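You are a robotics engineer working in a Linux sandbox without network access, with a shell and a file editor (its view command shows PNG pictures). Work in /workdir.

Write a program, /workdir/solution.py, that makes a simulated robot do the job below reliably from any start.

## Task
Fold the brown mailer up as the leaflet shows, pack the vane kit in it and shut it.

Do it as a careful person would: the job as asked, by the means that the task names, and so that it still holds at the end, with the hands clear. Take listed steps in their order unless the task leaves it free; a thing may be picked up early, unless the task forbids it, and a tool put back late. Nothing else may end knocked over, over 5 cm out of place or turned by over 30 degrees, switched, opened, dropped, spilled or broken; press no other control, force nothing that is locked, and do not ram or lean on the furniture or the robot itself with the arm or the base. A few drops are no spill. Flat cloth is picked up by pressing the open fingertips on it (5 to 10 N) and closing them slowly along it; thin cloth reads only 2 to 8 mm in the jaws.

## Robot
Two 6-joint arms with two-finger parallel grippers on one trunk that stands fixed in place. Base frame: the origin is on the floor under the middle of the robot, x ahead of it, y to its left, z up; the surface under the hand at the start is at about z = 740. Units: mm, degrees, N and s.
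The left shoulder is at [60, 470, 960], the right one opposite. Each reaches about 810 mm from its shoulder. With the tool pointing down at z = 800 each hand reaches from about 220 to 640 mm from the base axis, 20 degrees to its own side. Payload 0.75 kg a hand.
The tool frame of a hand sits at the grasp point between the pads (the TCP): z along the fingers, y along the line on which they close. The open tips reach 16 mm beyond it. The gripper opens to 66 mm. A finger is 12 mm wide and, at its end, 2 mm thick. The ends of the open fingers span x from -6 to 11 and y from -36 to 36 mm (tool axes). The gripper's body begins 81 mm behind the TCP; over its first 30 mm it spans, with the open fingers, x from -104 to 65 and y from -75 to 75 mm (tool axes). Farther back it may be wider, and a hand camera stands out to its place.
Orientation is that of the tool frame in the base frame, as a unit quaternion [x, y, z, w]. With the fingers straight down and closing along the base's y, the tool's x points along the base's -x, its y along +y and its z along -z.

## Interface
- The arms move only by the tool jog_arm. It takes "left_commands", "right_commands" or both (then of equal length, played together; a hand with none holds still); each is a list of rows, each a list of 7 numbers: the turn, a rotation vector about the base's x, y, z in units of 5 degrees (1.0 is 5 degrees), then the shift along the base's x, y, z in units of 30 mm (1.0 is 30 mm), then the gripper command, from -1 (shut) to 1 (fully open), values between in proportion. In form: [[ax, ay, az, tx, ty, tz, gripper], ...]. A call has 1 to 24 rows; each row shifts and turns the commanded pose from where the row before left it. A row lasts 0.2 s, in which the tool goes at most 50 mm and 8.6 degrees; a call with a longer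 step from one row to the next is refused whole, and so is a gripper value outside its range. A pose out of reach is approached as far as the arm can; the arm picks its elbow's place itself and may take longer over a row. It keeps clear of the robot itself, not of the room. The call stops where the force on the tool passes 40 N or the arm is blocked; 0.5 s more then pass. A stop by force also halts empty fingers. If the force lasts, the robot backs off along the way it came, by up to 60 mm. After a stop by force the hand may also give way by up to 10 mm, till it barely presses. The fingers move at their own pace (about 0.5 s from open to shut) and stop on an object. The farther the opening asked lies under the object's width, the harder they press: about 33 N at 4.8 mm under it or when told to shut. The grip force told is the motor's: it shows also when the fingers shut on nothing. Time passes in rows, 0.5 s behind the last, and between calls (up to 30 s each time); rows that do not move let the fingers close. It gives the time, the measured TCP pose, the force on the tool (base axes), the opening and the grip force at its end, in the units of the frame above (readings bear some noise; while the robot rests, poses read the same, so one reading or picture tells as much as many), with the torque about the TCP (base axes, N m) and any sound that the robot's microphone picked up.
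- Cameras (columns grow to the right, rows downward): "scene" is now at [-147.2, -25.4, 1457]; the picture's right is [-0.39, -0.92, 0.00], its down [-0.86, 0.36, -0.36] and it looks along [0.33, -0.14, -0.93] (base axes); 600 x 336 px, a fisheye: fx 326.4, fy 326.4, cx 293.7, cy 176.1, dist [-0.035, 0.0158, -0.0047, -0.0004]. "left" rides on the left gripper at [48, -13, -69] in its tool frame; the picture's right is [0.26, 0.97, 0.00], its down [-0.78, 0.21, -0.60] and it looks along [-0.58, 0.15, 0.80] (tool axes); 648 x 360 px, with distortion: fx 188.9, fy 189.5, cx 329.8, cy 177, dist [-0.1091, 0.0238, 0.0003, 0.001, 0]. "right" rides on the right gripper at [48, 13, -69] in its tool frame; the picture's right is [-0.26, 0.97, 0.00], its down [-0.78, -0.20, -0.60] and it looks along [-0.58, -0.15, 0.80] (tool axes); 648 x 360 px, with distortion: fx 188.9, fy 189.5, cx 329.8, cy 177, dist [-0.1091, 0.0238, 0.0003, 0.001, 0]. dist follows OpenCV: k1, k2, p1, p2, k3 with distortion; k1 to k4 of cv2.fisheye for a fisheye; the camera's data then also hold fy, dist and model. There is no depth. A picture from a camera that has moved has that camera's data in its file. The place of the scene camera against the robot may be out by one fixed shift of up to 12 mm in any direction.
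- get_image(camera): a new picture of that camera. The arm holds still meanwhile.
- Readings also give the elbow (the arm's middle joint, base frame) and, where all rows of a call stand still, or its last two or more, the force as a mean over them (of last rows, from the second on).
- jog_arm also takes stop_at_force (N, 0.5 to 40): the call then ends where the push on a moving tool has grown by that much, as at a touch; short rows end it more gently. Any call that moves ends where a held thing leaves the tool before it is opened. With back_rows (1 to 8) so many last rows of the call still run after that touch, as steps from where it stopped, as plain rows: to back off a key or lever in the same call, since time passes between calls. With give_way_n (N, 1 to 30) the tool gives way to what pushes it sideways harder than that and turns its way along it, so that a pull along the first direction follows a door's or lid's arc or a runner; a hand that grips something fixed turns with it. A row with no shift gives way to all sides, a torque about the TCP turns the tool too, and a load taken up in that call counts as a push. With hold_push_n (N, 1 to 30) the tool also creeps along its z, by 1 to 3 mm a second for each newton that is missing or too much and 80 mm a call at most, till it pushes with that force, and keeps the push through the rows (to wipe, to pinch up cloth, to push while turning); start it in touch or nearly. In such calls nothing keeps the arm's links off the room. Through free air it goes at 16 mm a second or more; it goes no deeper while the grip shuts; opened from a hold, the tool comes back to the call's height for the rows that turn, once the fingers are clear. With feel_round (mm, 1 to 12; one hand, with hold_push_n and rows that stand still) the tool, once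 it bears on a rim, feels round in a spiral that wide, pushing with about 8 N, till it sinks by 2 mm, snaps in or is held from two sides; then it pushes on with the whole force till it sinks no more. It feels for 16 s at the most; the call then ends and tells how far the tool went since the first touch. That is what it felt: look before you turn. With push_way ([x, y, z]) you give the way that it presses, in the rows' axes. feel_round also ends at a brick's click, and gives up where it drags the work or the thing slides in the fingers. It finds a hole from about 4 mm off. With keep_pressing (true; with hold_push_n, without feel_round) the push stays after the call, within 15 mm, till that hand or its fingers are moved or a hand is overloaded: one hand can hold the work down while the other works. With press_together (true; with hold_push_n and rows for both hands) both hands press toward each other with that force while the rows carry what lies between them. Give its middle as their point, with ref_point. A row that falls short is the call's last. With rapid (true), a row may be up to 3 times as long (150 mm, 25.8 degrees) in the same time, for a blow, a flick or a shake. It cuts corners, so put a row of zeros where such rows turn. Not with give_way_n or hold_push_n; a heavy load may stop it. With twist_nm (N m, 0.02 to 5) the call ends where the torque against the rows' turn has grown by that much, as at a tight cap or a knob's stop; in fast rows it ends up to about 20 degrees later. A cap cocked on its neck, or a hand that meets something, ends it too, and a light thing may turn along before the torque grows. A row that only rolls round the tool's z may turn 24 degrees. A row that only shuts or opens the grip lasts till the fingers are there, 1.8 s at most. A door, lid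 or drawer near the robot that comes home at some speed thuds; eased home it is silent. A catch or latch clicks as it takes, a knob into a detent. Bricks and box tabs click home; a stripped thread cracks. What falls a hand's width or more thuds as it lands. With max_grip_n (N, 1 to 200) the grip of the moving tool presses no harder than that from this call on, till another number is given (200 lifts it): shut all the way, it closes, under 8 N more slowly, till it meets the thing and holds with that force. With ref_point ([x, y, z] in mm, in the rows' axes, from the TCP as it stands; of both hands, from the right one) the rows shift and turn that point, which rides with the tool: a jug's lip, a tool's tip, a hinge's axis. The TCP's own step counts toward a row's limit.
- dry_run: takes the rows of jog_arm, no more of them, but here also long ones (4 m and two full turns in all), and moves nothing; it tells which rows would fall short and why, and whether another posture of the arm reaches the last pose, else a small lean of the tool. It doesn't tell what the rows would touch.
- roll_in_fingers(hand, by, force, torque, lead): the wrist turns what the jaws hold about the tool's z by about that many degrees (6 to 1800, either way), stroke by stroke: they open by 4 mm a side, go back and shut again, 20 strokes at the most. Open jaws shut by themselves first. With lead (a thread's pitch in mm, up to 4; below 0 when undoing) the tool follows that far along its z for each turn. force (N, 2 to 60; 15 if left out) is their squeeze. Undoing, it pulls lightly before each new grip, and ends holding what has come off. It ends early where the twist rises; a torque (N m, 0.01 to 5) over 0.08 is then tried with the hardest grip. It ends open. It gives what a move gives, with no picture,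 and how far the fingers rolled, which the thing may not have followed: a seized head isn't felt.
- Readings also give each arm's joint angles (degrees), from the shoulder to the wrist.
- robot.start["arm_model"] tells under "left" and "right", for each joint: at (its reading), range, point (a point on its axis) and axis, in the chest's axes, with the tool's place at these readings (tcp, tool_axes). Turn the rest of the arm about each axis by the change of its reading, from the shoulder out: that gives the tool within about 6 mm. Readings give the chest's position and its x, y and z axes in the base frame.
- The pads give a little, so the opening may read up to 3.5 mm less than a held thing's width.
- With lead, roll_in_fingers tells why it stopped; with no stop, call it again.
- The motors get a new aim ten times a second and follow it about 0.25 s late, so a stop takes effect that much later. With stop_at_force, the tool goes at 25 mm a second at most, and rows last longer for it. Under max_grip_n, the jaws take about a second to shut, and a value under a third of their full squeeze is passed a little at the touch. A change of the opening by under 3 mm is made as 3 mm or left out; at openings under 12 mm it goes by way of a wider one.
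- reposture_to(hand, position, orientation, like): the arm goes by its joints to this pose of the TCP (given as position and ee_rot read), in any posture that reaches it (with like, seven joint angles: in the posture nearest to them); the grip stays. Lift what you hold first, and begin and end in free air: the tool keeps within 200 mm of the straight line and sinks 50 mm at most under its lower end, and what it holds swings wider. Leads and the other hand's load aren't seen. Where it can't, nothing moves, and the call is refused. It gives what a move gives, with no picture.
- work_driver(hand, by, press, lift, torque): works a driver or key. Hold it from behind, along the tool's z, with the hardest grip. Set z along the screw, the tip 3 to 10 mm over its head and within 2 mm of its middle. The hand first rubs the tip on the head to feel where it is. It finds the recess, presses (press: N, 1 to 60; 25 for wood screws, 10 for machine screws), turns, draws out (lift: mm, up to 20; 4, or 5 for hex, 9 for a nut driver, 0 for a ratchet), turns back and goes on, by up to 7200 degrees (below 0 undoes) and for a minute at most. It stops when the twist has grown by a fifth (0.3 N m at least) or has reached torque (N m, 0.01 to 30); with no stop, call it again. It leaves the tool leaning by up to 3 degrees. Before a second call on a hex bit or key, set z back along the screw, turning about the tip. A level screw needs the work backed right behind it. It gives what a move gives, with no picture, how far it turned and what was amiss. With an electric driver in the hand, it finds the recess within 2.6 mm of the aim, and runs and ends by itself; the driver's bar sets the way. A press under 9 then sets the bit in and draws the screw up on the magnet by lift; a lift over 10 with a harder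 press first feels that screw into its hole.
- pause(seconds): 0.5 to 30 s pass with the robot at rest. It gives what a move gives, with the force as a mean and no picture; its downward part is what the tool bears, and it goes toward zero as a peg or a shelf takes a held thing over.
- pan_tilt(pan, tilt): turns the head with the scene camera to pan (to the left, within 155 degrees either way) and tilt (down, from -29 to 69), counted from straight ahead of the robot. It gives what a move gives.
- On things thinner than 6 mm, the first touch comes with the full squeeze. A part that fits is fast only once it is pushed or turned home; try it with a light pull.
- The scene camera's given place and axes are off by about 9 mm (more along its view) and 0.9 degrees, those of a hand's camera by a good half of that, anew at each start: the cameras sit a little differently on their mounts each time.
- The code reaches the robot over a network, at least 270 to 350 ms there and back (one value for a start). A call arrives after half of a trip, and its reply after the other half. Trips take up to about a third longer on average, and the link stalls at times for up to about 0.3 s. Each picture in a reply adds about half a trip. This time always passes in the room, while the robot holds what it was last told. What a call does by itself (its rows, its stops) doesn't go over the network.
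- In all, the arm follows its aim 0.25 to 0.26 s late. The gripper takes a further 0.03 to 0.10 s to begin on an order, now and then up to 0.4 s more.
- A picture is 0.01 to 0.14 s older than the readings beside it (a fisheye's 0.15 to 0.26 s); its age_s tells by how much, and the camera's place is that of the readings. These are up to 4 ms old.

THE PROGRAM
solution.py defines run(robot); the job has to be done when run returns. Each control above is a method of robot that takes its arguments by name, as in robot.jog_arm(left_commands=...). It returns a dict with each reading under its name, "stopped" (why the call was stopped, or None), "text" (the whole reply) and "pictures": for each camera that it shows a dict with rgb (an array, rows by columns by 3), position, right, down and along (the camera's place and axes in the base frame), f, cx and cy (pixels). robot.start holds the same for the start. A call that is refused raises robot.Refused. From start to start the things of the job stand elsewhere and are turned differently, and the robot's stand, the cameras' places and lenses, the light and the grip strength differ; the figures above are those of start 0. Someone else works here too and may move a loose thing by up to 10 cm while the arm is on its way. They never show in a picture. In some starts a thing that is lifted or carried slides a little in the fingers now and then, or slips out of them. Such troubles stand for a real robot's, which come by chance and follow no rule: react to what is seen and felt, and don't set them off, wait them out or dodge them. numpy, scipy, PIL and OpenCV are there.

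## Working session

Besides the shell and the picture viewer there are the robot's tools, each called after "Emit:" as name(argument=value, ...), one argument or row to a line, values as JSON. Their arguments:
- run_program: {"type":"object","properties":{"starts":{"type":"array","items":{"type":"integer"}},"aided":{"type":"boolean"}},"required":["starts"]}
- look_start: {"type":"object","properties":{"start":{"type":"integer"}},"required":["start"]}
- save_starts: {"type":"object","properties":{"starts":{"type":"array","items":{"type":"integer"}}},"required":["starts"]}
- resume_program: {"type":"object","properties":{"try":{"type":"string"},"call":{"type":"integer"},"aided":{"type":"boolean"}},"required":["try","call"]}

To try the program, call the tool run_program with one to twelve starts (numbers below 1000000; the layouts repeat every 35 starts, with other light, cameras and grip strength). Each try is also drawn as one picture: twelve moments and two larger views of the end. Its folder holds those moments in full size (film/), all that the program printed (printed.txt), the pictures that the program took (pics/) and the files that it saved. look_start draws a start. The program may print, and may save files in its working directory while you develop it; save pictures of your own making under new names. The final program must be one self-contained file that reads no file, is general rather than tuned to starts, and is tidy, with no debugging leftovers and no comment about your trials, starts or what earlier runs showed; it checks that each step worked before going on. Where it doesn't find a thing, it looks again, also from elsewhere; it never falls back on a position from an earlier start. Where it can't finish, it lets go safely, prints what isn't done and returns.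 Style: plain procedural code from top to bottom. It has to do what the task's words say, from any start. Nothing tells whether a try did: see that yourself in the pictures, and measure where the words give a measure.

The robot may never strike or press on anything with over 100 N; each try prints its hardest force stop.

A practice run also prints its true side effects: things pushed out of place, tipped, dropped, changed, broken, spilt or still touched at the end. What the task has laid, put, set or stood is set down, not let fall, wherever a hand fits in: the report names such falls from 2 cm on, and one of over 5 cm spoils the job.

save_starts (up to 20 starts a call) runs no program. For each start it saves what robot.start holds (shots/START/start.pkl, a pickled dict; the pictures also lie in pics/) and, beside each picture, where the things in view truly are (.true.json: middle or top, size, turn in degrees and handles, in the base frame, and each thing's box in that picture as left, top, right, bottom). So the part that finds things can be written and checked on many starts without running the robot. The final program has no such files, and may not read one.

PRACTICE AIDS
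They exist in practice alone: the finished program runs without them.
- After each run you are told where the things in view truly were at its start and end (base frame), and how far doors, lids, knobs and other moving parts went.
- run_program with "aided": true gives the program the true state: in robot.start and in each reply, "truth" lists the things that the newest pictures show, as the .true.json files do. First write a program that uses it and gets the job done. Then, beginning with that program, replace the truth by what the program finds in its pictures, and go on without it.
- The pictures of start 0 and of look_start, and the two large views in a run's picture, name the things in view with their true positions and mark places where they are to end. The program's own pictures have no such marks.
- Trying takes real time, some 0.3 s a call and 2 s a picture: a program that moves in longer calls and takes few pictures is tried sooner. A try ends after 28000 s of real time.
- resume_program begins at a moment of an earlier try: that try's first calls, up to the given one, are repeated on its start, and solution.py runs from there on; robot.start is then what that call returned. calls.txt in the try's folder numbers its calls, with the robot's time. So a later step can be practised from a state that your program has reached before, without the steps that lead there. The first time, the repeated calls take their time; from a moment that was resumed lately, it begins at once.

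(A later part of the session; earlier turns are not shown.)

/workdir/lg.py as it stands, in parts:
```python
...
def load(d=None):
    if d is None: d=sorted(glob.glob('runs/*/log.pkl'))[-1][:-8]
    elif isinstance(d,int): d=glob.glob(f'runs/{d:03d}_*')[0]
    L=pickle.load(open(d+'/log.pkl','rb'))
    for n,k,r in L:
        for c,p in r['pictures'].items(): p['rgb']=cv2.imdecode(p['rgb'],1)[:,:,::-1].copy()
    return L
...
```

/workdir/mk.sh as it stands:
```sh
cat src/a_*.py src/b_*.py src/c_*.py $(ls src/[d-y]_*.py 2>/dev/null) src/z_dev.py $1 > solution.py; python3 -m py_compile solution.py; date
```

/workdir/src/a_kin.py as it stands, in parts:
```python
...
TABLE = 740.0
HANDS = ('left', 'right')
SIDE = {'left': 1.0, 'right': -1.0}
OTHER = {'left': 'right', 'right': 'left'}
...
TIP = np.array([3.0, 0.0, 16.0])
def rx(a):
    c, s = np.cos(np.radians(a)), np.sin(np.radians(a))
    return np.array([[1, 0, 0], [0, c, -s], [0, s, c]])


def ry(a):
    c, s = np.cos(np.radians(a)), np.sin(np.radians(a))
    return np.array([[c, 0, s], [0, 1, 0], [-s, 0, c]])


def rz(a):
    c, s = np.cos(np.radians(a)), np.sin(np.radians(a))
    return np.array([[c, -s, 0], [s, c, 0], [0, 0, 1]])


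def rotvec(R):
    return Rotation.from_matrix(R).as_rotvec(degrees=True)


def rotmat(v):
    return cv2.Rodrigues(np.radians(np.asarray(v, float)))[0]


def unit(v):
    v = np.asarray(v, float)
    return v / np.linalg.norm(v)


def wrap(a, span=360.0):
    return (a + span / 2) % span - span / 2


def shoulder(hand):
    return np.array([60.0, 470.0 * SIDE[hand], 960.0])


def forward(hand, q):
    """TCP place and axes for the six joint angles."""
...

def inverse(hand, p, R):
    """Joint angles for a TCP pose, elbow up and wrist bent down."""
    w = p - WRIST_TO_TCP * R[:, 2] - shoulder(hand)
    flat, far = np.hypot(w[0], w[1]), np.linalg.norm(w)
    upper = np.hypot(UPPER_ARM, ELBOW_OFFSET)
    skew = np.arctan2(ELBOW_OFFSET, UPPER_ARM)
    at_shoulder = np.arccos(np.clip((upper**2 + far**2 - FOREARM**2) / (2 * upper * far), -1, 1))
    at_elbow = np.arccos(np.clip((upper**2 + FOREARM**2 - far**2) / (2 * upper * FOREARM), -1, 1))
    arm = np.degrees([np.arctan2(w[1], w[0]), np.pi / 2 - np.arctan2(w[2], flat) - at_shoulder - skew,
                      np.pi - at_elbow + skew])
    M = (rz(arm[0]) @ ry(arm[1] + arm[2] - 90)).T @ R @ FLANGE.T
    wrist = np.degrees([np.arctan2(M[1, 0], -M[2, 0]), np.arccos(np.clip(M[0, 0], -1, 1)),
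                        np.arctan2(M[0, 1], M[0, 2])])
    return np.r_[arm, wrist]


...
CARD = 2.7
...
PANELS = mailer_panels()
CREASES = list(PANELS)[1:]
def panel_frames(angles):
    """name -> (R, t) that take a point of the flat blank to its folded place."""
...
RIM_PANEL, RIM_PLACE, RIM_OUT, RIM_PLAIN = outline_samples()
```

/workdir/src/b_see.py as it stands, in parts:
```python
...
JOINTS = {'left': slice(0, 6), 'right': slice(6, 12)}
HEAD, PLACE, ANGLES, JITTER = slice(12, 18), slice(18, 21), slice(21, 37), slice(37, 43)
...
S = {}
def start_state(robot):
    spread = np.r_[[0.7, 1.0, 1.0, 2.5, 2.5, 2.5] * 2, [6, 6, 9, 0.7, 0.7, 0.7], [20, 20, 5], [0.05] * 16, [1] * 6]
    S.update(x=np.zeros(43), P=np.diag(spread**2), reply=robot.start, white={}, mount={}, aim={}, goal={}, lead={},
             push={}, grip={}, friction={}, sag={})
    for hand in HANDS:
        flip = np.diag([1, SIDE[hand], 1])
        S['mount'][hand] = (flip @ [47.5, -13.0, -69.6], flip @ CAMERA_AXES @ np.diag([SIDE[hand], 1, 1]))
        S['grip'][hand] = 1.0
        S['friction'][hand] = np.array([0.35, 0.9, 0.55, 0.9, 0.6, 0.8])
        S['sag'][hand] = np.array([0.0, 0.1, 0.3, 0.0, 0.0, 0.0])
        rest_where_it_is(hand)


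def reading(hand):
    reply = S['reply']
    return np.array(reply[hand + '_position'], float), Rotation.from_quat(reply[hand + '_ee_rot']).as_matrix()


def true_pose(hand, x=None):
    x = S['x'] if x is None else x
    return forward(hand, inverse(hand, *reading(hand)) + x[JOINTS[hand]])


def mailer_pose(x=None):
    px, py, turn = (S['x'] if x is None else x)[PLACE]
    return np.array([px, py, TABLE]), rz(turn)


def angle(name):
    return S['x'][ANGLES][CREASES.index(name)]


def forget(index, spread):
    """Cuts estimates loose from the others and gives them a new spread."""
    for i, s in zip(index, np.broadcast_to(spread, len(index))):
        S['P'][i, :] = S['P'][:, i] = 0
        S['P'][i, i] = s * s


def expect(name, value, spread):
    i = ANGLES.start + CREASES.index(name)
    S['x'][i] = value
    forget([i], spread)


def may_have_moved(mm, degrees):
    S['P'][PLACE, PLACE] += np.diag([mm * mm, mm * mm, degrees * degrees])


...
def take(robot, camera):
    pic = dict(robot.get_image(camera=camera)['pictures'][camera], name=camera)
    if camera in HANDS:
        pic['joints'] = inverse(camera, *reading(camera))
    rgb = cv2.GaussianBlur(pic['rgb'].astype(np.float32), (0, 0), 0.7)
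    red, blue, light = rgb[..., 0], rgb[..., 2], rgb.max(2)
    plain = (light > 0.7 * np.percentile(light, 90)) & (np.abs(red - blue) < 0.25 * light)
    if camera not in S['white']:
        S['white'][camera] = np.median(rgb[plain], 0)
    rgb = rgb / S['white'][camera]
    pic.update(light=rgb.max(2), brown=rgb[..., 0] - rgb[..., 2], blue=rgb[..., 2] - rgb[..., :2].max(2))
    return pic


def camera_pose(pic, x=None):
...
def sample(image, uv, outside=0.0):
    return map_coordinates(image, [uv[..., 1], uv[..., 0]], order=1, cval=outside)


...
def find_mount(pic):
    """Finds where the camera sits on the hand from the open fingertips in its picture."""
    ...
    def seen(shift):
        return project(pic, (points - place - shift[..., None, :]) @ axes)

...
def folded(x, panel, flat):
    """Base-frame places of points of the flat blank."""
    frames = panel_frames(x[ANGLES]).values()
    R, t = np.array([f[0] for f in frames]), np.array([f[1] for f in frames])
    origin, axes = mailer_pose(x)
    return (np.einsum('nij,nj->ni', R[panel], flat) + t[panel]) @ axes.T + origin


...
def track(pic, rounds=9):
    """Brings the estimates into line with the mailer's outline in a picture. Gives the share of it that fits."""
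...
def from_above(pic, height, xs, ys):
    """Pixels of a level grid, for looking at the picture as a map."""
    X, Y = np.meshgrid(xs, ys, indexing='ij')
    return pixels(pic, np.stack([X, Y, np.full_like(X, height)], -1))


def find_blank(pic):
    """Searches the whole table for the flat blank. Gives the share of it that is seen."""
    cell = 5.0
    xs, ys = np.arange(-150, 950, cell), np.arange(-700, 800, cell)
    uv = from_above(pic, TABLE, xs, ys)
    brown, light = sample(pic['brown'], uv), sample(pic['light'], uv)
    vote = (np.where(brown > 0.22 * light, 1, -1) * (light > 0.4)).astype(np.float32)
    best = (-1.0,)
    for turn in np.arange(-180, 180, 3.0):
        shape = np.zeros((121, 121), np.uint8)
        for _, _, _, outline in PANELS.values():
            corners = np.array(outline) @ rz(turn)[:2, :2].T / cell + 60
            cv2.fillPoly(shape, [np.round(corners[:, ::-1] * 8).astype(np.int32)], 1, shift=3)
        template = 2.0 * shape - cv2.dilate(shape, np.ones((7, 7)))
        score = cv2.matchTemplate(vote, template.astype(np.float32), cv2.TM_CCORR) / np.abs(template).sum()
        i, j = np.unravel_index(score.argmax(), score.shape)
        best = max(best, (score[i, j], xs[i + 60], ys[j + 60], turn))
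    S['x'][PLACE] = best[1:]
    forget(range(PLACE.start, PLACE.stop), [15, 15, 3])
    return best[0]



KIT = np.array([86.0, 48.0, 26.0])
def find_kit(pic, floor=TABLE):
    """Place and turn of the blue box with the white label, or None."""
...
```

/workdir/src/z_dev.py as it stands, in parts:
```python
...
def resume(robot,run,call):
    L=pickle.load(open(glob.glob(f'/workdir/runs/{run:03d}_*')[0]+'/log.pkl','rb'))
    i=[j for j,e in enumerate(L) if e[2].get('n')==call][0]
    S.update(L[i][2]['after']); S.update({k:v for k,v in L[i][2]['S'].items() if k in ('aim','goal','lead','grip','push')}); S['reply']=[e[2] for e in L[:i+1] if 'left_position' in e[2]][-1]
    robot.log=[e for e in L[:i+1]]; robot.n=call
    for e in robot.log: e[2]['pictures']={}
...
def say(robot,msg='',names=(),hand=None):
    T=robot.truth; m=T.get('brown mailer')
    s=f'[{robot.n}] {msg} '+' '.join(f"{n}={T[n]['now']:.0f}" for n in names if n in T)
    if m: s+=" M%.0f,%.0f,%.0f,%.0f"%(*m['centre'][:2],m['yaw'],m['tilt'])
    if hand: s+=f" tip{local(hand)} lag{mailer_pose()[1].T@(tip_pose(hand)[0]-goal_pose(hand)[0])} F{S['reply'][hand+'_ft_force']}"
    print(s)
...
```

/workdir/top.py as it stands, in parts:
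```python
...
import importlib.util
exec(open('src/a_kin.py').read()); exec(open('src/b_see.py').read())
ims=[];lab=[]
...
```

```bash
cd /workdir && python3 - <<'E'
s=open('src/a_kin.py').read()
s=s.replace('''def inverse(hand, p, R):
    """Joint angles for a TCP pose, elbow up and wrist bent down."""''','''def inverse(hand, p, R, near=None):
    """Joint angles for a TCP pose, elbow up, with the wrist bent forward or else as near as may be to given angles."""''')
s=s.replace('''    return np.r_[arm, wrist]
''','''    if near is not None:
        turns = [wrap(w - near[3:]) for w in (wrist, wrist * [1, -1, 1] + [180, 0, 180])]
        wrist = near[3:] + min(turns, key=np.linalg.norm)
    return np.r_[arm, wrist]
''')
open('src/a_kin.py','w').write(s)
s=open('src/b_see.py').read()
s=s.replace('''def true_pose(hand, x=None):
    x = S['x'] if x is None else x
    return forward(hand, inverse(hand, *reading(hand)) + x[JOINTS[hand]])
''','''def joints(hand):
    return inverse(hand, *reading(hand), np.delete(S['reply'][hand + '_joint angles'], 2))
''').replace("pic['joints'] = inverse(camera, *reading(camera))","pic['joints'] = joints(camera)")
open('src/b_see.py','w').write(s)
E
cat > src/c_move.py <<'E'
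# ---------------------------------------------------------------- moving
# A pose tells where the middle between the fingertips truly is, in the base frame, with the tool's axes, the grip
# and the force to push with. Each joint is sent ahead of its goal by its friction, in the way that it turns.

STIFFNESS = np.array([2.3, 3.0, 4.5, 1.0, 1.8, 0.7])
UP = np.array([0.0, 0.0, 1.0])
OPENING = 66.0

Pose = namedtuple('Pose', 'place axes grip push', defaults=(None, np.zeros(3)))


class Trouble(Exception):
    pass


def axes(heading, tilt=0.0, roll=0.0, lean=0.0):
    """Tool axes: the fingers point tilt degrees off straight down toward heading, and lean degrees to the left of it.
    With no roll they close across the heading and the camera looks along it."""
    return rz(heading) @ rx(lean) @ ry(-tilt) @ rz(roll) @ np.diag([-1.0, 1, -1])


def pose_of(hand, q):
    p, R = forward(hand, q + S['x'][JOINTS[hand]])
    return Pose(p + R @ TIP, R)


def tip_pose(hand):
    return pose_of(hand, joints(hand))


def goal_pose(hand):
    return pose_of(hand, S['goal'][hand])._replace(grip=S['grip'][hand], push=S['push'][hand])


def joints_for(hand, pose, near=None):
    return inverse(hand, pose.place - pose.axes @ TIP, pose.axes, near) - S['x'][JOINTS[hand]]


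def between(a, b, t):
    return Pose(a.place + (b.place - a.place) * t, rotmat(rotvec(b.axes @ a.axes.T) * t) @ a.axes)


def shifted(pose, by):
    return pose._replace(place=pose.place + by)


def bend_for(hand, q, force):
    """How far each joint has to be sent past its place for the fingertips to push with this force."""
    if not np.any(force):
        return np.zeros(6)
    levers = np.array([pose_of(hand, q + 0.01 * e).place - pose_of(hand, q).place for e in np.eye(6)])
    return levers / np.radians(0.01) / 1000 @ force / STIFFNESS


def go(robot, left=None, right=None, step=25.0, rest=0, **options):
    """Takes one hand or both through their poses, in step with each other, by at most step mm a row."""
    paths = {h: [goal_pose(h)] + list(p) for h, p in zip(HANDS, (left, right)) if p}
    length = max(len(p) for p in paths.values())
    commands = {h: [] for h in paths}
    for i in range(1, length):
        legs = {h: (p[min(i, len(p)) - 1 + (i >= len(p)) * 0], p[min(i, len(p) - 1)]) for h, p in paths.items()}
        count = max(max(np.linalg.norm(b.place - a.place) / step, np.linalg.norm(b.push - a.push) / 5,
                        np.linalg.norm(rotvec(b.axes @ a.axes.T)) / min(7.5, 0.7 * step)) for a, b in legs.values())
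        count = max(1, int(np.ceil(count - 0.05)))
        shares = np.arange(1, count + 1) / count
        if i == length - 1 and step > 12:
            shares = np.r_[shares[:-1], 1 - 0.3 / count, 1]
        grips = dict(S['grip'])
        for t in shares:
            moves = {}
            for h, (a, b) in legs.items():
                q = joints_for(h, between(a, b, t), S['goal'][h])
                S['lead'][h] = np.clip(S['lead'][h] + (q - S['goal'][h]) / 0.12, -1, 1)
                S['goal'][h], S['push'][h] = q, a.push + (b.push - a.push) * t
                if b.grip is not None:
                    S['grip'][h] = grips[h] + (b.grip - grips[h]) * t
                aim = forward(h, q + S['friction'][h] * S['lead'][h] - S['sag'][h] + bend_for(h, q, S['push'][h]))
                moves[h] = np.r_[rotvec(aim[1] @ S['aim'][h][1].T) / 5, (aim[0] - S['aim'][h][0]) / 30]
                S['aim'][h] = aim
            parts = max(int(max(np.linalg.norm(m[:3]) / 1.7, np.linalg.norm(m[3:]) / 1.65)) + 1 for m in moves.values())
            for h in paths:
                commands[h] += [[*(moves[h] / parts).tolist(), float(S['grip'][h])]] * parts
    for h in paths:
        commands[h] += [[0.0] * 6 + [float(S['grip'][h])]] * rest
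    total = len(next(iter(commands.values())))
    size = int(np.ceil(total / np.ceil(total / 24)))
    for i in range(0, total, size):
        S['reply'] = robot.jog_arm(**{h + '_commands': c[i:i + size] for h, c in commands.items()}, **options)
        if 'out of reach' in S['reply']['text']:
            print(S['reply']['text'][S['reply']['text'].index('out of reach') - 12:][:200])
        if S['reply']['stopped']:
            for h in paths:
                rest_where_it_is(h)
            raise Trouble('a move was stopped: ' + str(S['reply']['stopped']))
    for h in paths:
        if step > 12 and not np.any(S['push'][h]):
            learn_friction(h)


def rest_where_it_is(hand):
    S['aim'][hand] = reading(hand)
    S['goal'][hand] = joints(hand)
    S['lead'][hand], S['push'][hand] = np.zeros(6), np.zeros(3)


def learn_friction(hand):
    """After a move through free air, what each joint falls short by tells its friction and sag."""
    miss = joints(hand) - S['goal'][hand]
    lead = S['lead'][hand]
    miss = np.where((np.abs(lead) > 0.9) & (np.abs(miss) < 2), miss, 0)
    S['friction'][hand] = np.clip(S['friction'][hand] - 0.25 * miss * lead, 0.05, 2.5)
    S['sag'][hand] = S['sag'][hand] + 0.15 * miss


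def move(robot, hand, poses, **options):
    go(robot, **{hand: poses}, **options)


def settle(robot, hand, within=1.5, tries=2):
    """Works off what a hand in free air is away from its goal by."""
    goal = goal_pose(hand)
    for _ in range(tries):
        if np.linalg.norm(tip_pose(hand).place - goal.place) < within:
            return
        S['goal'][hand] = joints(hand)
        move(robot, hand, [goal])


def swing(hand, pose):
    """A way to a pose along which the joints turn evenly, so that none of them meets its end."""
    start, end = S['goal'][hand], joints_for(hand, pose)
    first = goal_pose(hand)
    count = int(max(np.abs(end - start).max() / 7.0, np.linalg.norm(pose.place - first.place) / 35)) + 1
    way = [pose_of(hand, start + (end - start) * t)._replace(place=first.place + (pose.place - first.place) * t)
           for t in np.arange(1, count) / count]
    return [p._replace(grip=pose.grip) for p in way] + [pose]


def at(x, y, z, heading=0.0, tilt=0.0, roll=0.0, lean=0.0, grip=None, push=(0, 0, 0), finger=(0, 0, 0)):
    """A pose in the mailer's axes. With finger, the point meant lies that far along the jaws toward the given side."""
    origin, turn = mailer_pose()
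    R = axes(heading, tilt, roll, lean)
    offset = R[:, 1] * np.sign(R[:, 1] @ finger) * np.linalg.norm(finger)
    return Pose(origin + turn @ ([x, y, z] - offset), turn @ R, grip, turn @ push)


E
sed -i 's/ - 1 + (i >= len(p)) \* 0\]/ - 1]/' src/c_move.py
cat > clear.py <<'E'
for f in ('a_kin','b_see','c_move'): exec(open(f'/workdir/src/{f}.py').read())
from scipy.spatial import cKDTree
import pickle
np.set_printoptions(precision=0,suppress=True,linewidth=170)
def boot():
    class R: start=pickle.load(open('/workdir/shots/9/start.pkl','rb'))
    start_state(R); S['x'][PLACE]=[320,0,-90]
def loft(a,b,step=4.):
    # a,b: (x0,x1,y0,y1,z)
    a,b=np.array(a,float),np.array(b,float); P=[]
    n=int(abs(a[4]-b[4])/step)+2
    for i,t in enumerate(np.linspace(0,1,n)):
        x0,x1,y0,y1,z=a+(b-a)*t
        X,Y=np.meshgrid(np.linspace(x0,x1,int(abs(x1-x0)/step)+2),np.linspace(y0,y1,int(abs(y1-y0)/step)+2))
        m=np.ones(X.shape,bool)
        if 0<i<n-1: m[1:-1,1:-1]=False
        P.append(np.c_[X[m],Y[m],np.full(m.sum(),z)])
    return np.concatenate(P)
def box(x0,x1,y0,y1,z0,z1,step=6): return loft((x0,x1,y0,y1,z0),(x0,x1,y0,y1,z1),step)
BODY={'rail':box(-35,35,-75,75,-81,-115),'motor':box(-30,30,-35,35,-115,-215),'cam':box(35,66,-28,28,-66,-105),'d405':box(-104,-35,-23,23,-95,-150)}
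_c={}
def parts(w):
    w=round(w)
    if w not in _c:
        h=w/2; f=np.r_[loft((-1.8,8.4,h,h+2,16),(-23,21,h+4,h+28,-48),3),loft((-23,21,h+4,h+28,-48),(-30,30,h,h+30,-81))]
        f=np.r_[f,f*[1,-1,1]]
        _c[w]=dict(tip=f[f[:,2]>-5],finger=f[f[:,2]<=-5],**BODY)
    return _c[w]
def cloud(pose,grip):
    w=33*(1+grip); return {k:(v-TIP)@pose.axes.T+pose.place for k,v in parts(w).items()}
def mailer_cloud(ang,step=3.):
    a=np.zeros(16)
    for k,v in ang.items():
        for i,c in enumerate(CREASES):
            if c==k or c.endswith(' '+k) and k not in('front','back'): a[i]=v
    fr=panel_frames(a); o,M=mailer_pose(); out={}
    for n,(_,_,_,ol) in PANELS.items():
        if n not in _c:
            ol=np.array(ol,np.float32); lo,hi=ol.min(0),ol.max(0)
            G=np.stack(np.meshgrid(np.linspace(lo[0],hi[0],int((hi[0]-lo[0])/step)+2),np.linspace(lo[1],hi[1],int((hi[1]-lo[1])/step)+2)),-1).reshape(-1,2)
            _c[n]=np.array([[*g,1.35] for g in G if cv2.pointPolygonTest(ol,(float(g[0]),float(g[1])),True)>-0.5])
        R,t=fr[n]; out[n]=(_c[n]@R.T+t)@M.T+o
    return out
def gaps(A,B,lim=10):
    r=[]
    for n,b in B.items():
        T=cKDTree(b)
        for k,a in A.items():
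            d=T.query(a,distance_upper_bound=lim)[0].min()
            if d<lim: r.append((round(d),k,n))
    return sorted(r)
def check(tag,hand,pose,grip,angs=(),other=None,lim=8):
    q=joints_for(hand,pose); C=cloud(pose,grip); s=''
    p,_=forward(hand,q)
    if np.linalg.norm(p+pose.axes@TIP-pose.place)>1 or q[1]>68 or q[2]<8 or abs(q[3])>165 or abs(q[5])>165 or q[4]<12 or q[4]>120: s+=' JOINTS!'
    for k,v in C.items():
        if k!='tip' and v[:,2].min()<745: s+=f' {k}-table {v[:,2].min()-740:.0f}'
        if ((v[:,0]<160)&(v[:,2]>870)).any(): s+=f' {k}-chest'
    for a in ([angs] if isinstance(angs,dict) else angs):
        s+=' '+' '.join(f'{k}/{n}:{d}' for d,k,n in gaps({k:v for k,v in C.items() if k!='tip'},mailer_cloud(a),lim)[:4])
    if other: s+=' | '+' '.join(f'{k}/{n}:{d}' for d,k,n in gaps(C,cloud(*other),20)[:3])
    print(tag,q,s)
def draw(items,ang,out=None):
    o,M=mailer_pose(); views=[]
    for ax in ((0,1,2,1),(0,2,1,-1),(1,2,0,1)):
        im=np.full((400,500,3),255,np.uint8); P=[];Cc=[]
        for v in mailer_cloud(ang).values(): P.append(v);Cc+=[(190,140,80)]*len(v)
        for i,(pose,grip) in enumerate(items):
            for k,v in cloud(pose,grip).items(): P.append(v);Cc+=[[(40,40,40),(40,40,160)][i%2] if k not in('cam','d405') else (0,150,0)]*len(v)
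        P=(np.concatenate(P)-o)@M
        for j in np.argsort(P[:,ax[2]]*ax[3]):
            u,v=int(250+P[j,ax[0]]),int((250 if ax[1]==1 else 350)-P[j,ax[1]])
            if 0<=u<499 and 0<=v<399: im[v:v+2,u:u+2]=Cc[j]
        views.append(im)
    return np.hstack(views)
boot()
E
cat > d1.py <<'E'
from clear import *
# front wall
for roll in (90,-90,0):
  for tilt in (30,45):
    check(f'hold r{roll} t{tilt}','left',at(0,0,5,0,tilt,roll),-1,[{'front':90},{'front':113}])
H=(at(0,0,5,0,40,90),-1)
for tilt in (30,40):
  for (y,z,a) in ((-109,0,0),(-90,37,45),(-105,12,22),(-60,38,80),(-37,39,113)):
    check(f'lift t{tilt}','right',at(26,y,z,180,tilt,0,lean=-6,finger=(0,-33,0)),1,{'front':a},H)
print(at(26,0,0,180,40,0,lean=-6,finger=(0,-33,0)).place)
E
python3 d1.py
```

```text
hold r90 t30 [-54.  41.  96. -44.  25. -17.]  cam/front:8 
hold r90 t45 [-50.  41. 104. -97.  27.  38.]  cam/front:0 cam/left front ear:1 cam/front:1 rail/left front ear:1 cam/left front ear:3 rail/front:5
hold r-90 t30 [-55.  40.  97. -45.  24. 163.]   finger/front:5 rail/left front ear:8
hold r-90 t45 [ -51.   41.  105.  -98.   27. -141.]   finger/front:0 finger/left front ear:1 rail/left front ear:1 rail/front:5
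hold r0 t30 [-55.  40.  96. -43.  25.  72.]   cam/front:4 finger/front:4 cam/left front ear:5
hold r0 t45 [-51.  41. 104. -97.  27. 127.]  rail/left front ear:1 rail/front:2 finger/front:3 rail/left front ear:3 cam/left front ear:5 finger/left front ear:5
lift t30 [ 64.  32. 114.  64.   9. -89.]  JOINTS!  | 
lift t30 [ 62.  28. 112.  41.  14. -68.]   | 
lift t30 [ 64.  31. 114.  55.  10. -80.]  JOINTS! rail-chest  | 
lift t30 [ 58.  29. 109.  40.  17. -70.]  finger/front:1 | 
lift t30 [ 55.  31. 105.  39.  20. -71.]   | 
lift t40 [  62.   33.  120.  130.   18. -157.]   | 
lift t40 [  59.   28.  118.  105.   16. -134.]   | 
lift t40 [  61.   31.  120.  124.   17. -151.]  finger/front:6 | 
lift t40 [  55.   30.  115.   94.   18. -125.]  finger/front:2 | 
lift t40 [  52.   31.  111.   86.   19. -119.]  finger/front:7 | 
[353. -26. 743.]
```

```bash
cd /workdir && python3 - <<'E'
s=open('src/b_see.py').read()
a=s.index('def find_blank(pic):'); b=s.index('KIT = ')
s=s[:a]+'''def find_mailer(pic):
    """Searches the whole table for the mailer's shape as it is folded now. Gives the share of it that is seen."""
    cell = 5.0
    xs, ys = np.arange(-200, 1000, cell), np.arange(-700, 800, cell)
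    uv = from_above(pic, TABLE, xs, ys)
    brown, light = sample(pic['brown'], uv), sample(pic['light'], uv)
    vote = (np.where(brown > 0.22 * light, 1, -1) * (light > 0.4)).astype(np.float32)
    eye, x = camera_pose(pic)[0], S['x'].copy()
    best = (-1.0,)
    for turn in np.arange(-180, 180, 3.0):
        x[PLACE.stop - 1] = turn
        rim = folded(x, RIM_PANEL, np.c_[RIM_PLACE, np.zeros(len(RIM_PLACE))]) - eye
        cast = (eye + rim * (TABLE - eye[2]) / rim[:, 2:])[:, :2] - x[PLACE][:2]
        shape = np.zeros((121, 121), np.uint8)
        for k in range(len(PANELS)):
            cv2.fillPoly(shape, [np.round((cast[RIM_PANEL == k, ::-1] / cell + 60) * 8).astype(np.int32)], 1, shift=3)
        template = 2.0 * shape - cv2.dilate(shape, np.ones((7, 7)))
        score = cv2.matchTemplate(vote, template.astype(np.float32), cv2.TM_CCORR) / np.abs(template).sum()
        i, j = np.unravel_index(score.argmax(), score.shape)
        best = max(best, (score[i, j], xs[i + 60], ys[j + 60], turn))
    if best[0] > 0.35:
        S['x'][PLACE] = best[1:]
        forget(range(PLACE.start, PLACE.stop), [15, 15, 3])
    return best[0]


'''+s[b:]
s=s.replace("""    S.update(x=np.zeros(43), P=np.diag(spread**2),""","""    S.update(x=np.zeros(43), P=np.diag(spread**2), kit=None,""")
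open('src/b_see.py','w').write(s)
E
cat > src/d_prep.py <<'E'
# ---------------------------------------------------------------- looking, pressing, sliding

WORK_PLACE = np.array([320.0, 0.0, -90.0])
KIT_PLACE = np.array([470.0, -330.0])


def home(hand):
    return Pose(np.array([330.0, 310.0 * SIDE[hand], TABLE + 230]), axes(-30 * SIDE[hand]), 1.0)


def travel(robot, **poses):
    go(robot, **{h: swing(h, p) for h, p in poses.items()}, step=40)


def go_home(robot, *hands):
    """Lifts the hands straight up out of the work, then takes them aside."""
    hands = hands or HANDS
    rise = {h: goal_pose(h)._replace(push=np.zeros(3)) for h in hands}
    go(robot, **{h: [p, shifted(p, UP * np.clip(TABLE + 130 - p.place[2], 0, 110))] for h, p in rise.items()}, step=30)
    travel(robot, **{h: home(h) for h in hands})


def survey(robot):
    """Finds the mailer with the head's camera, wherever it has got to."""
    for pan, tilt in ((0, 50), (20, 55), (-20, 55), (0, 50)):
        if S.get('head') != (pan, tilt):
            S['reply'], S['head'] = robot.pan_tilt(pan=pan, tilt=tilt), (pan, tilt)
        pic = take(robot, 'scene')
        may_have_moved(8, 3)
        if track(pic) > 0.65 or (find_mailer(pic) > 0.35 and track(pic) > 0.55):
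            return pic
    raise Trouble('the mailer is not to be seen')


def calibrate(robot):
    """Looks at the mailer from several postures, which tells each arm's errors."""
    for x, y, z, heading, tilt, roll in ((370, 170, 190, 50, 0, 0), (280, 150, 120, 60, 10, -50), (400, 160, 100, 90, 30, 80)):
        travel(robot, **{h: Pose(np.array([x, y * s, TABLE + z]), axes(-heading * s, tilt, roll * s), 1.0) for h, s in SIDE.items()})
        for hand in HANDS:
            pic = take(robot, hand)
            if hand not in S.setdefault('mounted', set()) and find_mount(pic):
                S['mounted'].add(hand)
            track(pic)


def press(robot, force, **poses):
    """Lowers hands from just above these poses until they bear on what is there with this force."""
    go(robot, **{h: [shifted(p, 10 * UP)] for h, p in poses.items()})
    free = {h: S['reply'][h + '_ft_force'][2] for h in poses}
    go(robot, **{h: [p, p._replace(push=-0.4 * force * UP)] for h, p in poses.items()}, step=5)
    for _ in range(3):
        short = {h: force - S['reply'][h + '_ft_force'][2] for h in poses}
        if max(np.abs(list(short.values()))) < 4:
            return
        go(robot, **{h: [p._replace(push=S['push'][h] - 0.7 * short[h] * UP)] for h, p in poses.items()}, step=5)


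def fingertip(hand, place):
    """Shut fingers on a place, leaning toward their shoulder as far as the reach needs."""
    way = place - shoulder(hand)
    tilt = np.clip((np.hypot(*way[:2]) - 480) / 4.5, 5, 45)
    return Pose(place, axes(np.degrees(np.arctan2(way[1], way[0])), tilt), -1.0)


def slide(robot, **ways):
    """Presses fingertips on the first places of their ways and draws what lies under them along."""
    ways = {h: [fingertip(h, p) for p in way] for h, way in ways.items()}
    press(robot, 15, **{h: way[0] for h, way in ways.items()})
    go(robot, **{h: [p._replace(push=S['push'][h] + 4 * unit(p.place - before.place)) for before, p in zip(way, way[1:])]
                 for h, way in ways.items()}, step=12)
    ends = {h: way[-1]._replace(place=tip_pose(h).place) for h, way in ways.items()}
    go(robot, **{h: [p, shifted(p, 30 * UP)] for h, p in ends.items()}, step=12)


def look_for_kit(robot):
    """Finds the kit on the table, with the head's camera or else with a hand's."""
    views = [None, ('right', 330, -150), ('right', 480, -200), ('right', 300, -330), ('left', 380, 130)]
    for view in views:
        if view:
            hand, x, y = view
            travel(robot, **{hand: Pose(np.array([x, y, TABLE + 240.0]), axes(-60 * SIDE[hand]), 1.0)})
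        kit = find_kit(take(robot, view[0] if view else 'scene'))
        if kit is not None:
            return kit
    raise Trouble('the vane kit is not to be seen')


def clear_table(robot):
    """Slides the kit aside, out of the way of the blank and the hands."""
    for _ in range(5):
        kit = look_for_kit(robot)
        if np.linalg.norm(kit[:2] - KIT_PLACE) < 40:
            return
        above = fingertip('right', np.r_[kit[:2], TABLE + 90])
        travel(robot, right=above._replace(grip=1.0))
        near = find_kit(take(robot, 'right'))
        if near is not None and np.linalg.norm(near[:2] - kit[:2]) < 45:
            move(robot, 'right', [fingertip('right', np.r_[near[:2], TABLE + 60])])
            way = np.linspace(near[:2], KIT_PLACE, 6)
            slide(robot, right=[np.r_[p, TABLE + KIT[2] + 2] for p in way])
        go_home(robot, 'right')
    raise Trouble('the vane kit could not be moved aside')


def stroke(start, end):
    """The ways of one or two fingertips that take the blank from one place and turn to another, or None."""
    spots = [(s * x, y) for s in (-1, 1) for x, y in ((172, 0), (115, 0), (55, -78), (45, 155), (55, 78), (0, 0))]
    ways = [np.array([np.r_[p[:2], TABLE + CARD + 1] + rz(p[2]) @ [*spot, 0] for p in np.linspace(start, end, 7)])
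            for spot in spots]
    far = {h: [np.hypot(*(w - shoulder(h))[:, :2].T).max() if w[:, 0].min() > 255 else 1e3 for w in ways] for h in HANDS}
    if abs(end[2] - start[2]) < 0.1:
        hand = min(HANDS, key=lambda h: far[h][-1])
        return {hand: ways[-1 if far[hand][-1] < 560 else np.argmin(far[hand])]}
    pairs = [((a - b)[:, 1].min(), i, j) for i, a in enumerate(ways) for j, b in enumerate(ways)
             if far['left'][i] < 600 and far['right'][j] < 600]
    apart, i, j = max(pairs, default=(0, 0, 0))
    return {'left': ways[i], 'right': ways[j]} if apart > 150 else None


def square_up(robot):
    """Slides and turns the blank to where both hands reach all its panels."""
    for _ in range(10):
        survey(robot)
        start = S['x'][PLACE].copy()
        off = np.r_[WORK_PLACE[:2] - start[:2], wrap(WORK_PLACE[2] - start[2])]
        say(robot, f'off {off}')
        if np.hypot(*off[:2]) < 10 and abs(off[2]) < 4:
            return
        turn = np.clip(off[2], -50, 50) if abs(off[2]) > 2.5 and np.hypot(*off[:2]) < 130 else 0
        end = start + [*off[:2], turn]
        ways = stroke(start, end) or stroke(start, start + [*off[:2], 0])
        travel(robot, **{h: fingertip(h, way[0] + 60 * UP) for h, way in ways.items()})
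        slide(robot, **ways)
        S['x'][PLACE] = end if len(ways) == 2 else start + [*off[:2], 0]
        may_have_moved(10, 4)
        go_home(robot, *ways)
    raise Trouble('the blank could not be brought square')


E
cat > e7.py <<'E'
def main(robot):
    start_state(robot); S['x'][PLACE]=WORK_PLACE
    go_home(robot); survey(robot); say(robot,f"found {S['x'][PLACE]}")
    calibrate(robot); say(robot,f"cal {S['x'][PLACE]}"); go_home(robot)
    clear_table(robot); say(robot,'kit '+str(robot.truth.get('vane kit',{}).get('centre')))
    square_up(robot)
    calibrate(robot); go_home(robot); survey(robot); say(robot,f"cal {S['x'][PLACE]} {S['x'][:12]} t={S['reply']['time_s']}")
E
python3 - <<'E'
s=open('/workdir/src/z_dev.py').read()
s=s.replace("S.update(L[i][2]['after']); S.update({k:v for k,v in L[i][2]['S'].items() if k in ('aim','goal','lead','grip','push')})","S.update(L[i][2]['after']); S.update({k:v for k,v in L[i][2]['S'].items() if k in ('aim','goal','lead','grip','push')})")
open('/workdir/src/z_dev.py','w').write(s)
E
sh mk.sh e7.py
```

```text
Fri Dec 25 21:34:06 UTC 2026
```

Emit:
run_program(
  starts=[9,17],
  aided=true,
)

```text
start 9: the program ran to its end; ended at 98 s after 59 calls; force stops 0; side effects: none; picture: runs/015_start9/film.png
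truly, at the start (base frame, mm): brown mailer middle [349.0, 27.0, 741.0], turned -67.0 degrees; vane kit middle [481.0, -197.0, 753.0], turned -141.0 degrees; brown mailer inside top [352.0, 29.0, 743.0], turned -67.0 degrees; brown mailer right front ear middle [319.0, -102.0, 741.0], turned to -0.0 degrees (shut 90.0, open 0.0); brown mailer left outer wall middle [304.0, 133.0, 741.0], turned to -0.0 degrees (shut 90.0, open 0.0); brown mailer left wall top middle [292.0, 160.0, 741.0], turned to 0.0 degrees (shut 90.0, open 0.0); brown mailer left back ear middle [378.0, 156.0, 741.0], turned to 0.0 degrees (shut 90.0, open 0.0); brown mailer left inner wall middle [281.0, 187.0, 741.0], turned to 0.0 degrees (shut 90.0, open 0.0); brown mailer right wall top middle [405.0, -106.0, 741.0], turned to 0.0 degrees (shut 90.0, open 0.0); brown mailer right inner wall middle [416.0, -133.0, 741.0], turned to 0.0 degrees (shut 90.0, open 0.0); brown mailer right outer wall middle [393.0, -79.0, 741.0], turned to -0.0 degrees (shut 90.0, open 0.0); brown mailer left front ear middle [235.0, 96.0, 741.0], turned to -0.0 degrees (shut 90.0, open 0.0); brown mailer back wall middle [422.0, 58.0, 741.0], turned to -0.0 degrees (shut 90.0, open 0.0); brown mailer front wall middle [276.0, -4.0, 741.0], turned to 0.0 degrees (shut 90.0, open 0.0); brown mailer left lid wing middle [456.0, 177.0, 741.0], turned to 0.0 degrees (shut 90.0, open 0.0); brown mailer right back ear middle [462.0, -42.0, 741.0], turned to 0.0 degrees (shut 90.0, open 0.0)
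truly, at the end (base frame, mm): brown mailer middle [316.0, -1.0, 742.0], turned -87.0 degrees; vane kit middle [479.0, -334.0, 753.0], turned -155.0 degrees; brown mailer inside top [320.0, -1.0, 743.0], turned -87.0 degrees; brown mailer right inner wall middle [327.0, -175.0, 742.0], turned to 0.1 degrees (shut 90.0, open 0.0); brown mailer left inner wall middle [306.0, 172.0, 742.0], turned to 0.1 degrees (shut 90.0, open 0.0); brown mailer right wall top middle [325.0, -146.0, 742.0], turned to -0.1 degrees (shut 90.0, open 0.0); brown mailer left wall top middle [308.0, 143.0, 742.0], turned to -0.1 degrees (shut 90.0, open 0.0); brown mailer right outer wall middle [323.0, -116.0, 742.0], turned to 0.0 degrees (shut 90.0, open 0.0); brown mailer left outer wall middle [309.0, 113.0, 742.0], turned to 0.0 degrees (shut 90.0, open 0.0); brown mailer left back ear middle [387.0, 111.0, 742.0], turned to 0.1 degrees (shut 90.0, open 0.0); brown mailer right back ear middle [400.0, -104.0, 742.0], turned to 0.0 degrees (shut 90.0, open 0.0); brown mailer right front ear middle [245.0, -114.0, 742.0], turned to 0.0 degrees (shut 90.0, open 0.0); brown mailer left front ear middle [232.0, 101.0, 742.0], turned to 0.0 degrees (shut 90.0, open 0.0); brown mailer left lid wing middle [468.0, 104.0, 742.0], turned to 0.0 degrees (shut 90.0, open 0.0); brown mailer right lid wing middle [479.0, -88.0, 742.0], turned to 0.0 degrees (shut 90.0, open 0.0); brown mailer back wall middle [395.0, 3.0, 741.0], turned to -0.0 degrees (shut 90.0, open 0.0)
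truly, parts that move: brown mailer right front ear turns from 90 (shut) to 0 (open) degrees: -0 at the start, -0 to -0 on the way, 0 at the end; brown mailer left outer wall turns from 90 (shut) to 0 (open) degrees: -0 at the start, -0 to -0 on the way, 0 at the end; brown mailer left wall top turns from 90 (shut) to 0 (open) degrees: 0 at the start, -0.1 to 0 on the way, -0.1 at the end; brown mailer left back ear turns from 90 (shut) to 0 (open) degrees: 0 at the start, 0 to 0.1 on the way, 0.1 at the end; brown mailer left inner wall turns from 90 (shut) to 0 (open) degrees: 0 at the start, 0 to 0.1 on the way, 0.1 at the end; brown mailer right wall top turns from 90 (shut) to 0 (open) degrees: 0 at the start, -0.1 to 0 on the way, -0.1 at the end; brown mailer right inner wall turns from 90 (shut) to 0 (open) degrees: 0 at the start, 0 to 0.2 on the way, 0.1 at the end; brown mailer right outer wall turns from 90 (shut) to 0 (open) degrees: -0 at the start, -0 to -0 on the way, 0 at the end
[4] found [355.3  30.1 -66.8]  M349,27,-67,0
[13] cal [349.   28.  -67.6]  M349,27,-67,0
[26] kit [479.0, -334.0, 753.0]  M349,27,-67,0
[27] off [-29.8 -28.5 -22.5]  M349,27,-67,0
[37] off [  9.4  -1.4 -10.2]  M309,0,-79,0
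[47] off [ 2.5  0.7 -3.1]  M316,-1,-87,0
[59] cal [316.4  -0.7 -87. ] [-0.  -0.6  1.1 -0.2 -1.9 -4.  -1.4 -0.3 -0.   3.4  1.6  0.6] t=97.4  M316,-1,-87,0

start 17: the program ran to its end; ended at 140 s after 78 calls; force stops 0; side effects: none; picture: runs/015_start17/film.png
truly, at the start (base frame, mm): brown mailer middle [389.0, 182.0, 741.0], turned -6.0 degrees; vane kit middle [281.0, -64.0, 753.0], turned -124.0 degrees; brown mailer inside top [389.0, 186.0, 743.0], turned -6.0 degrees; brown mailer lid middle [405.0, 337.0, 741.0], turned to -0.0 degrees (shut 90.0, open 0.0); brown mailer tuck flap middle [412.0, 411.0, 741.0], turned to -0.0 degrees (shut 90.0, open 0.0); brown mailer back wall middle [397.0, 260.0, 741.0], turned to -0.0 degrees (shut 90.0, open 0.0); brown mailer right lid wing middle [501.0, 328.0, 741.0], turned to 0.0 degrees (shut 90.0, open 0.0); brown mailer left lid wing middle [309.0, 348.0, 741.0], turned to 0.0 degrees (shut 90.0, open 0.0); brown mailer right back ear middle [504.0, 248.0, 741.0], turned to 0.0 degrees (shut 90.0, open 0.0); brown mailer left back ear middle [290.0, 270.0, 741.0], turned to 0.0 degrees (shut 90.0, open 0.0); brown mailer front wall middle [381.0, 103.0, 741.0], turned to 0.0 degrees (shut 90.0, open 0.0); brown mailer left front ear middle [274.0, 115.0, 741.0], turned to -0.0 degrees (shut 90.0, open 0.0); brown mailer right front ear middle [488.0, 93.0, 741.0], turned to -0.0 degrees (shut 90.0, open 0.0); brown mailer right outer wall middle [503.0, 170.0, 741.0], turned to -0.0 degrees (shut 90.0, open 0.0); brown mailer left outer wall middle [275.0, 193.0, 741.0], turned to -0.0 degrees (shut 90.0, open 0.0); brown mailer right wall top middle [533.0, 167.0, 741.0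], turned to 0.0 degrees (shut 90.0, open 0.0)
truly, at the end (base frame, mm): brown mailer middle [316.0, -9.0, 742.0], turned -88.0 degrees; vane kit middle [465.0, -320.0, 753.0], turned -127.0 degrees; brown mailer inside top [320.0, -9.0, 743.0], turned -88.0 degrees; brown mailer right inner wall middle [320.0, -183.0, 742.0], turned to 0.2 degrees (shut 90.0, open 0.0); brown mailer left inner wall middle [311.0, 165.0, 742.0], turned to 0.0 degrees (shut 90.0, open 0.0); brown mailer right wall top middle [319.0, -153.0, 742.0], turned to -0.2 degrees (shut 90.0, open 0.0); brown mailer left wall top middle [312.0, 136.0, 742.0], turned to 0.0 degrees (shut 90.0, open 0.0); brown mailer right outer wall middle [319.0, -124.0, 742.0], turned to 0.0 degrees (shut 90.0, open 0.0); brown mailer left outer wall middle [312.0, 106.0, 742.0], turned to 0.0 degrees (shut 90.0, open 0.0); brown mailer right back ear middle [396.0, -114.0, 742.0], turned to 0.5 degrees (shut 90.0, open 0.0); brown mailer right front ear middle [241.0, -118.0, 742.0], turned to 0.1 degrees (shut 90.0, open 0.0); brown mailer left back ear middle [390.0, 101.0, 742.0], turned to 0.3 degrees (shut 90.0, open 0.0); brown mailer left front ear middle [235.0, 97.0, 742.0], turned to 0.2 degrees (shut 90.0, open 0.0); brown mailer right lid wing middle [475.0, -101.0, 742.0], turned to 0.6 degrees (shut 90.0, open 0.0); brown mailer left lid wing middle [470.0, 92.0, 742.0], turned to 0.3 degrees (shut 90.0, open 0.0); brown mailer back wall middle [395.0, -7.0, 741.0], turned to 0.0 degrees (shut 90.0, open 0.0)
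truly, parts that move: brown mailer lid turns from 90 (shut) to 0 (open) degrees: -0 at the start, -0 to 0.1 on the way, 0 at the end; brown mailer tuck flap turns from 90 (shut) to 0 (open) degrees: -0 at the start, -0 to 0.4 on the way, 0.4 at the end; brown mailer back wall turns from 90 (shut) to 0 (open) degrees: -0 at the start, -0.1 to -0 on the way, 0 at the end; brown mailer right lid wing turns from 90 (shut) to 0 (open) degrees: 0 at the start, 0 to 0.6 on the way, 0.6 at the end; brown mailer left lid wing turns from 90 (shut) to 0 (open) degrees: 0 at the start, 0 to 0.4 on the way, 0.3 at the end; brown mailer right back ear turns from 90 (shut) to 0 (open) degrees: 0 at the start, 0 to 0.5 on the way, 0.5 at the end; brown mailer left back ear turns from 90 (shut) to 0 (open) degrees: 0 at the start, 0 to 0.3 on the way, 0.3 at the end; brown mailer front wall turns from 90 (shut) to 0 (open) degrees: 0 at the start, 0 to 0.2 on the way, 0.1 at the end
[4] found [374.3 191.8  -5.4]  M389,182,-6,0
[13] cal [390.4 181.9  -5.6]  M389,182,-6,0
[27] kit [465.0, -320.0, 753.0]  M389,182,-6,0
[28] off [ -69.  -182.8  -84.3]  M389,182,-6,0
[37] off [-26.5 -29.  -78.5]  M348,30,-12,0
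[46] off [-24.1  19.9 -44.1]  M346,-21,-46,0
[56] off [ 51.9  20.3 -20.8]  M269,-20,-69,0
[66] off [ 4.8  8.1 -1.7]  M316,-9,-88,0
[78] cal [316.4  -8.7 -88.2] [ 1.  -0.9  1.1 -2.7 -1.3 -2.2  1.3 -0.1  0.2 -2.1 -2.   0.9] t=139.3  M316,-9,-88,0
```

```bash
cd /workdir && cat > src/e_fold.py <<'E'
# ---------------------------------------------------------------- folding

def on_panel(name, flat, z=0.0, **angles):
    """Where a point of the flat blank is in the mailer's axes, with some creases at other angles than they are."""
    values = S['x'][ANGLES].copy()
    for crease, value in angles.items():
        values[CREASES.index(crease)] = value
    R, t = panel_frames(values)[name]
    return R @ [*flat, z] + t


def hold(robot, hand, x, y, force=22, **stance):
    """Holds the mailer down with shut fingers on its base."""
    pose = at(x, y, CARD + 1.5, grip=-1.0, **stance)
    travel(robot, **{hand: shifted(pose, 90 * UP)})
    press(robot, force, **{hand: pose})


def lift_edge(robot, hand, edge, inward, length, degrees, low, **stance):
    """Raises a panel that lies flat on the table: one open finger pushes on its edge and takes it up by friction."""
    inward = np.array([*inward, 0.0])

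    def finger(turn, radius, push=0.0, down=0.0):
        along = np.sin(np.radians(turn)) * UP - np.cos(np.radians(turn)) * inward
        return at(*([*edge, low] + length * inward + radius * along), grip=1.0, push=-push * along - down * UP,
                  finger=-OPENING / 2 * inward, **stance)

    travel(robot, **{hand: shifted(finger(0, length + 6), 70 * UP)})
    may_have_moved(3, 1)
    track(take(robot, hand))
    move(robot, hand, [shifted(finger(0, length + 6), 10 * UP)])
    settle(robot, hand)
    say(robot, 'ready', hand=hand)
    holder = goal_pose(OTHER[hand])
    braced = holder._replace(push=holder.push - 0.5 * finger(0, length, 11).push)
    go(robot, step=4, **{hand: [finger(0, length + 6), finger(0, length + 6, 0, 4), finger(0, length, 0, 4), finger(0, length, 11, 3)],
                         OTHER[hand]: [holder] * 3 + [braced]})
    say(robot, 'pushed', hand=hand)
    move(robot, hand, [finger(turn, length, 11) for turn in np.arange(0, degrees + 1, 5.0)], step=5)
    say(robot, 'lifted', S['watch'], hand=hand)
    go(robot, step=8, **{hand: [finger(degrees, length + 14)], OTHER[hand]: [holder]})
    say(robot, 'let go', S['watch'])


E
cat > e8.py <<'E'
def main(robot):
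    resume(robot,15,59); S['watch']=['front']
    hold(robot,'left',-5,5,heading=0,tilt=30,roll=90); say(robot,'hold',hand='left')
    st=dict(heading=180,tilt=35,lean=-6)
    lift_edge(robot,'right',(28,-105.4),(0,1),53,45,3,**st)
    def f(y,z): return at(28,y,z+3,grip=1,finger=(0,-33,0),**st)
    way=[f(-113,40),f(-113,8),f(-100,8)]+[f(-49-50*np.cos(a),53*np.sin(a)-13) for a in np.radians([35,50,65])]
    def face(a): p=on_panel('front',(28,-52.5-40),front=a); return f(p[1],p[2])
    move(robot,'right',way+[face(90)],step=10); say(robot,'90',['front'],'right')
    move(robot,'right',[face(111)],step=5); say(robot,'111',['front'],'right')
    move(robot,'right',[face(65)],step=10); say(robot,'back',['front'],'right')
    S['reply']=robot.pause(seconds=15); say(robot,'15s',['front'])
    expect('front',88,6); print(track(take(robot,'right')),angle('front'))
    move(robot,'right',[shifted(face(65),80*UP)]); go_home(robot,'right')
    S['watch']=['back','right back ear','lid']
    st=dict(heading=180,tilt=35,lean=6)
    lift_edge(robot,'right',(96,102.8),(0,-1),50.3,60,3,**st)
    take(robot,'right'); take(robot,'scene')
E
sed -i "s|glob.glob(f'/workdir/runs/{run:03d}_\*')\[0\]|sorted(glob.glob(f'/workdir/runs/{run:03d}_*' if isinstance(run,int) else '/workdir/runs/'+run))[-1]|" src/z_dev.py; sh mk.sh e8.py
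```

```text
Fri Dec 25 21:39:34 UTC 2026
```

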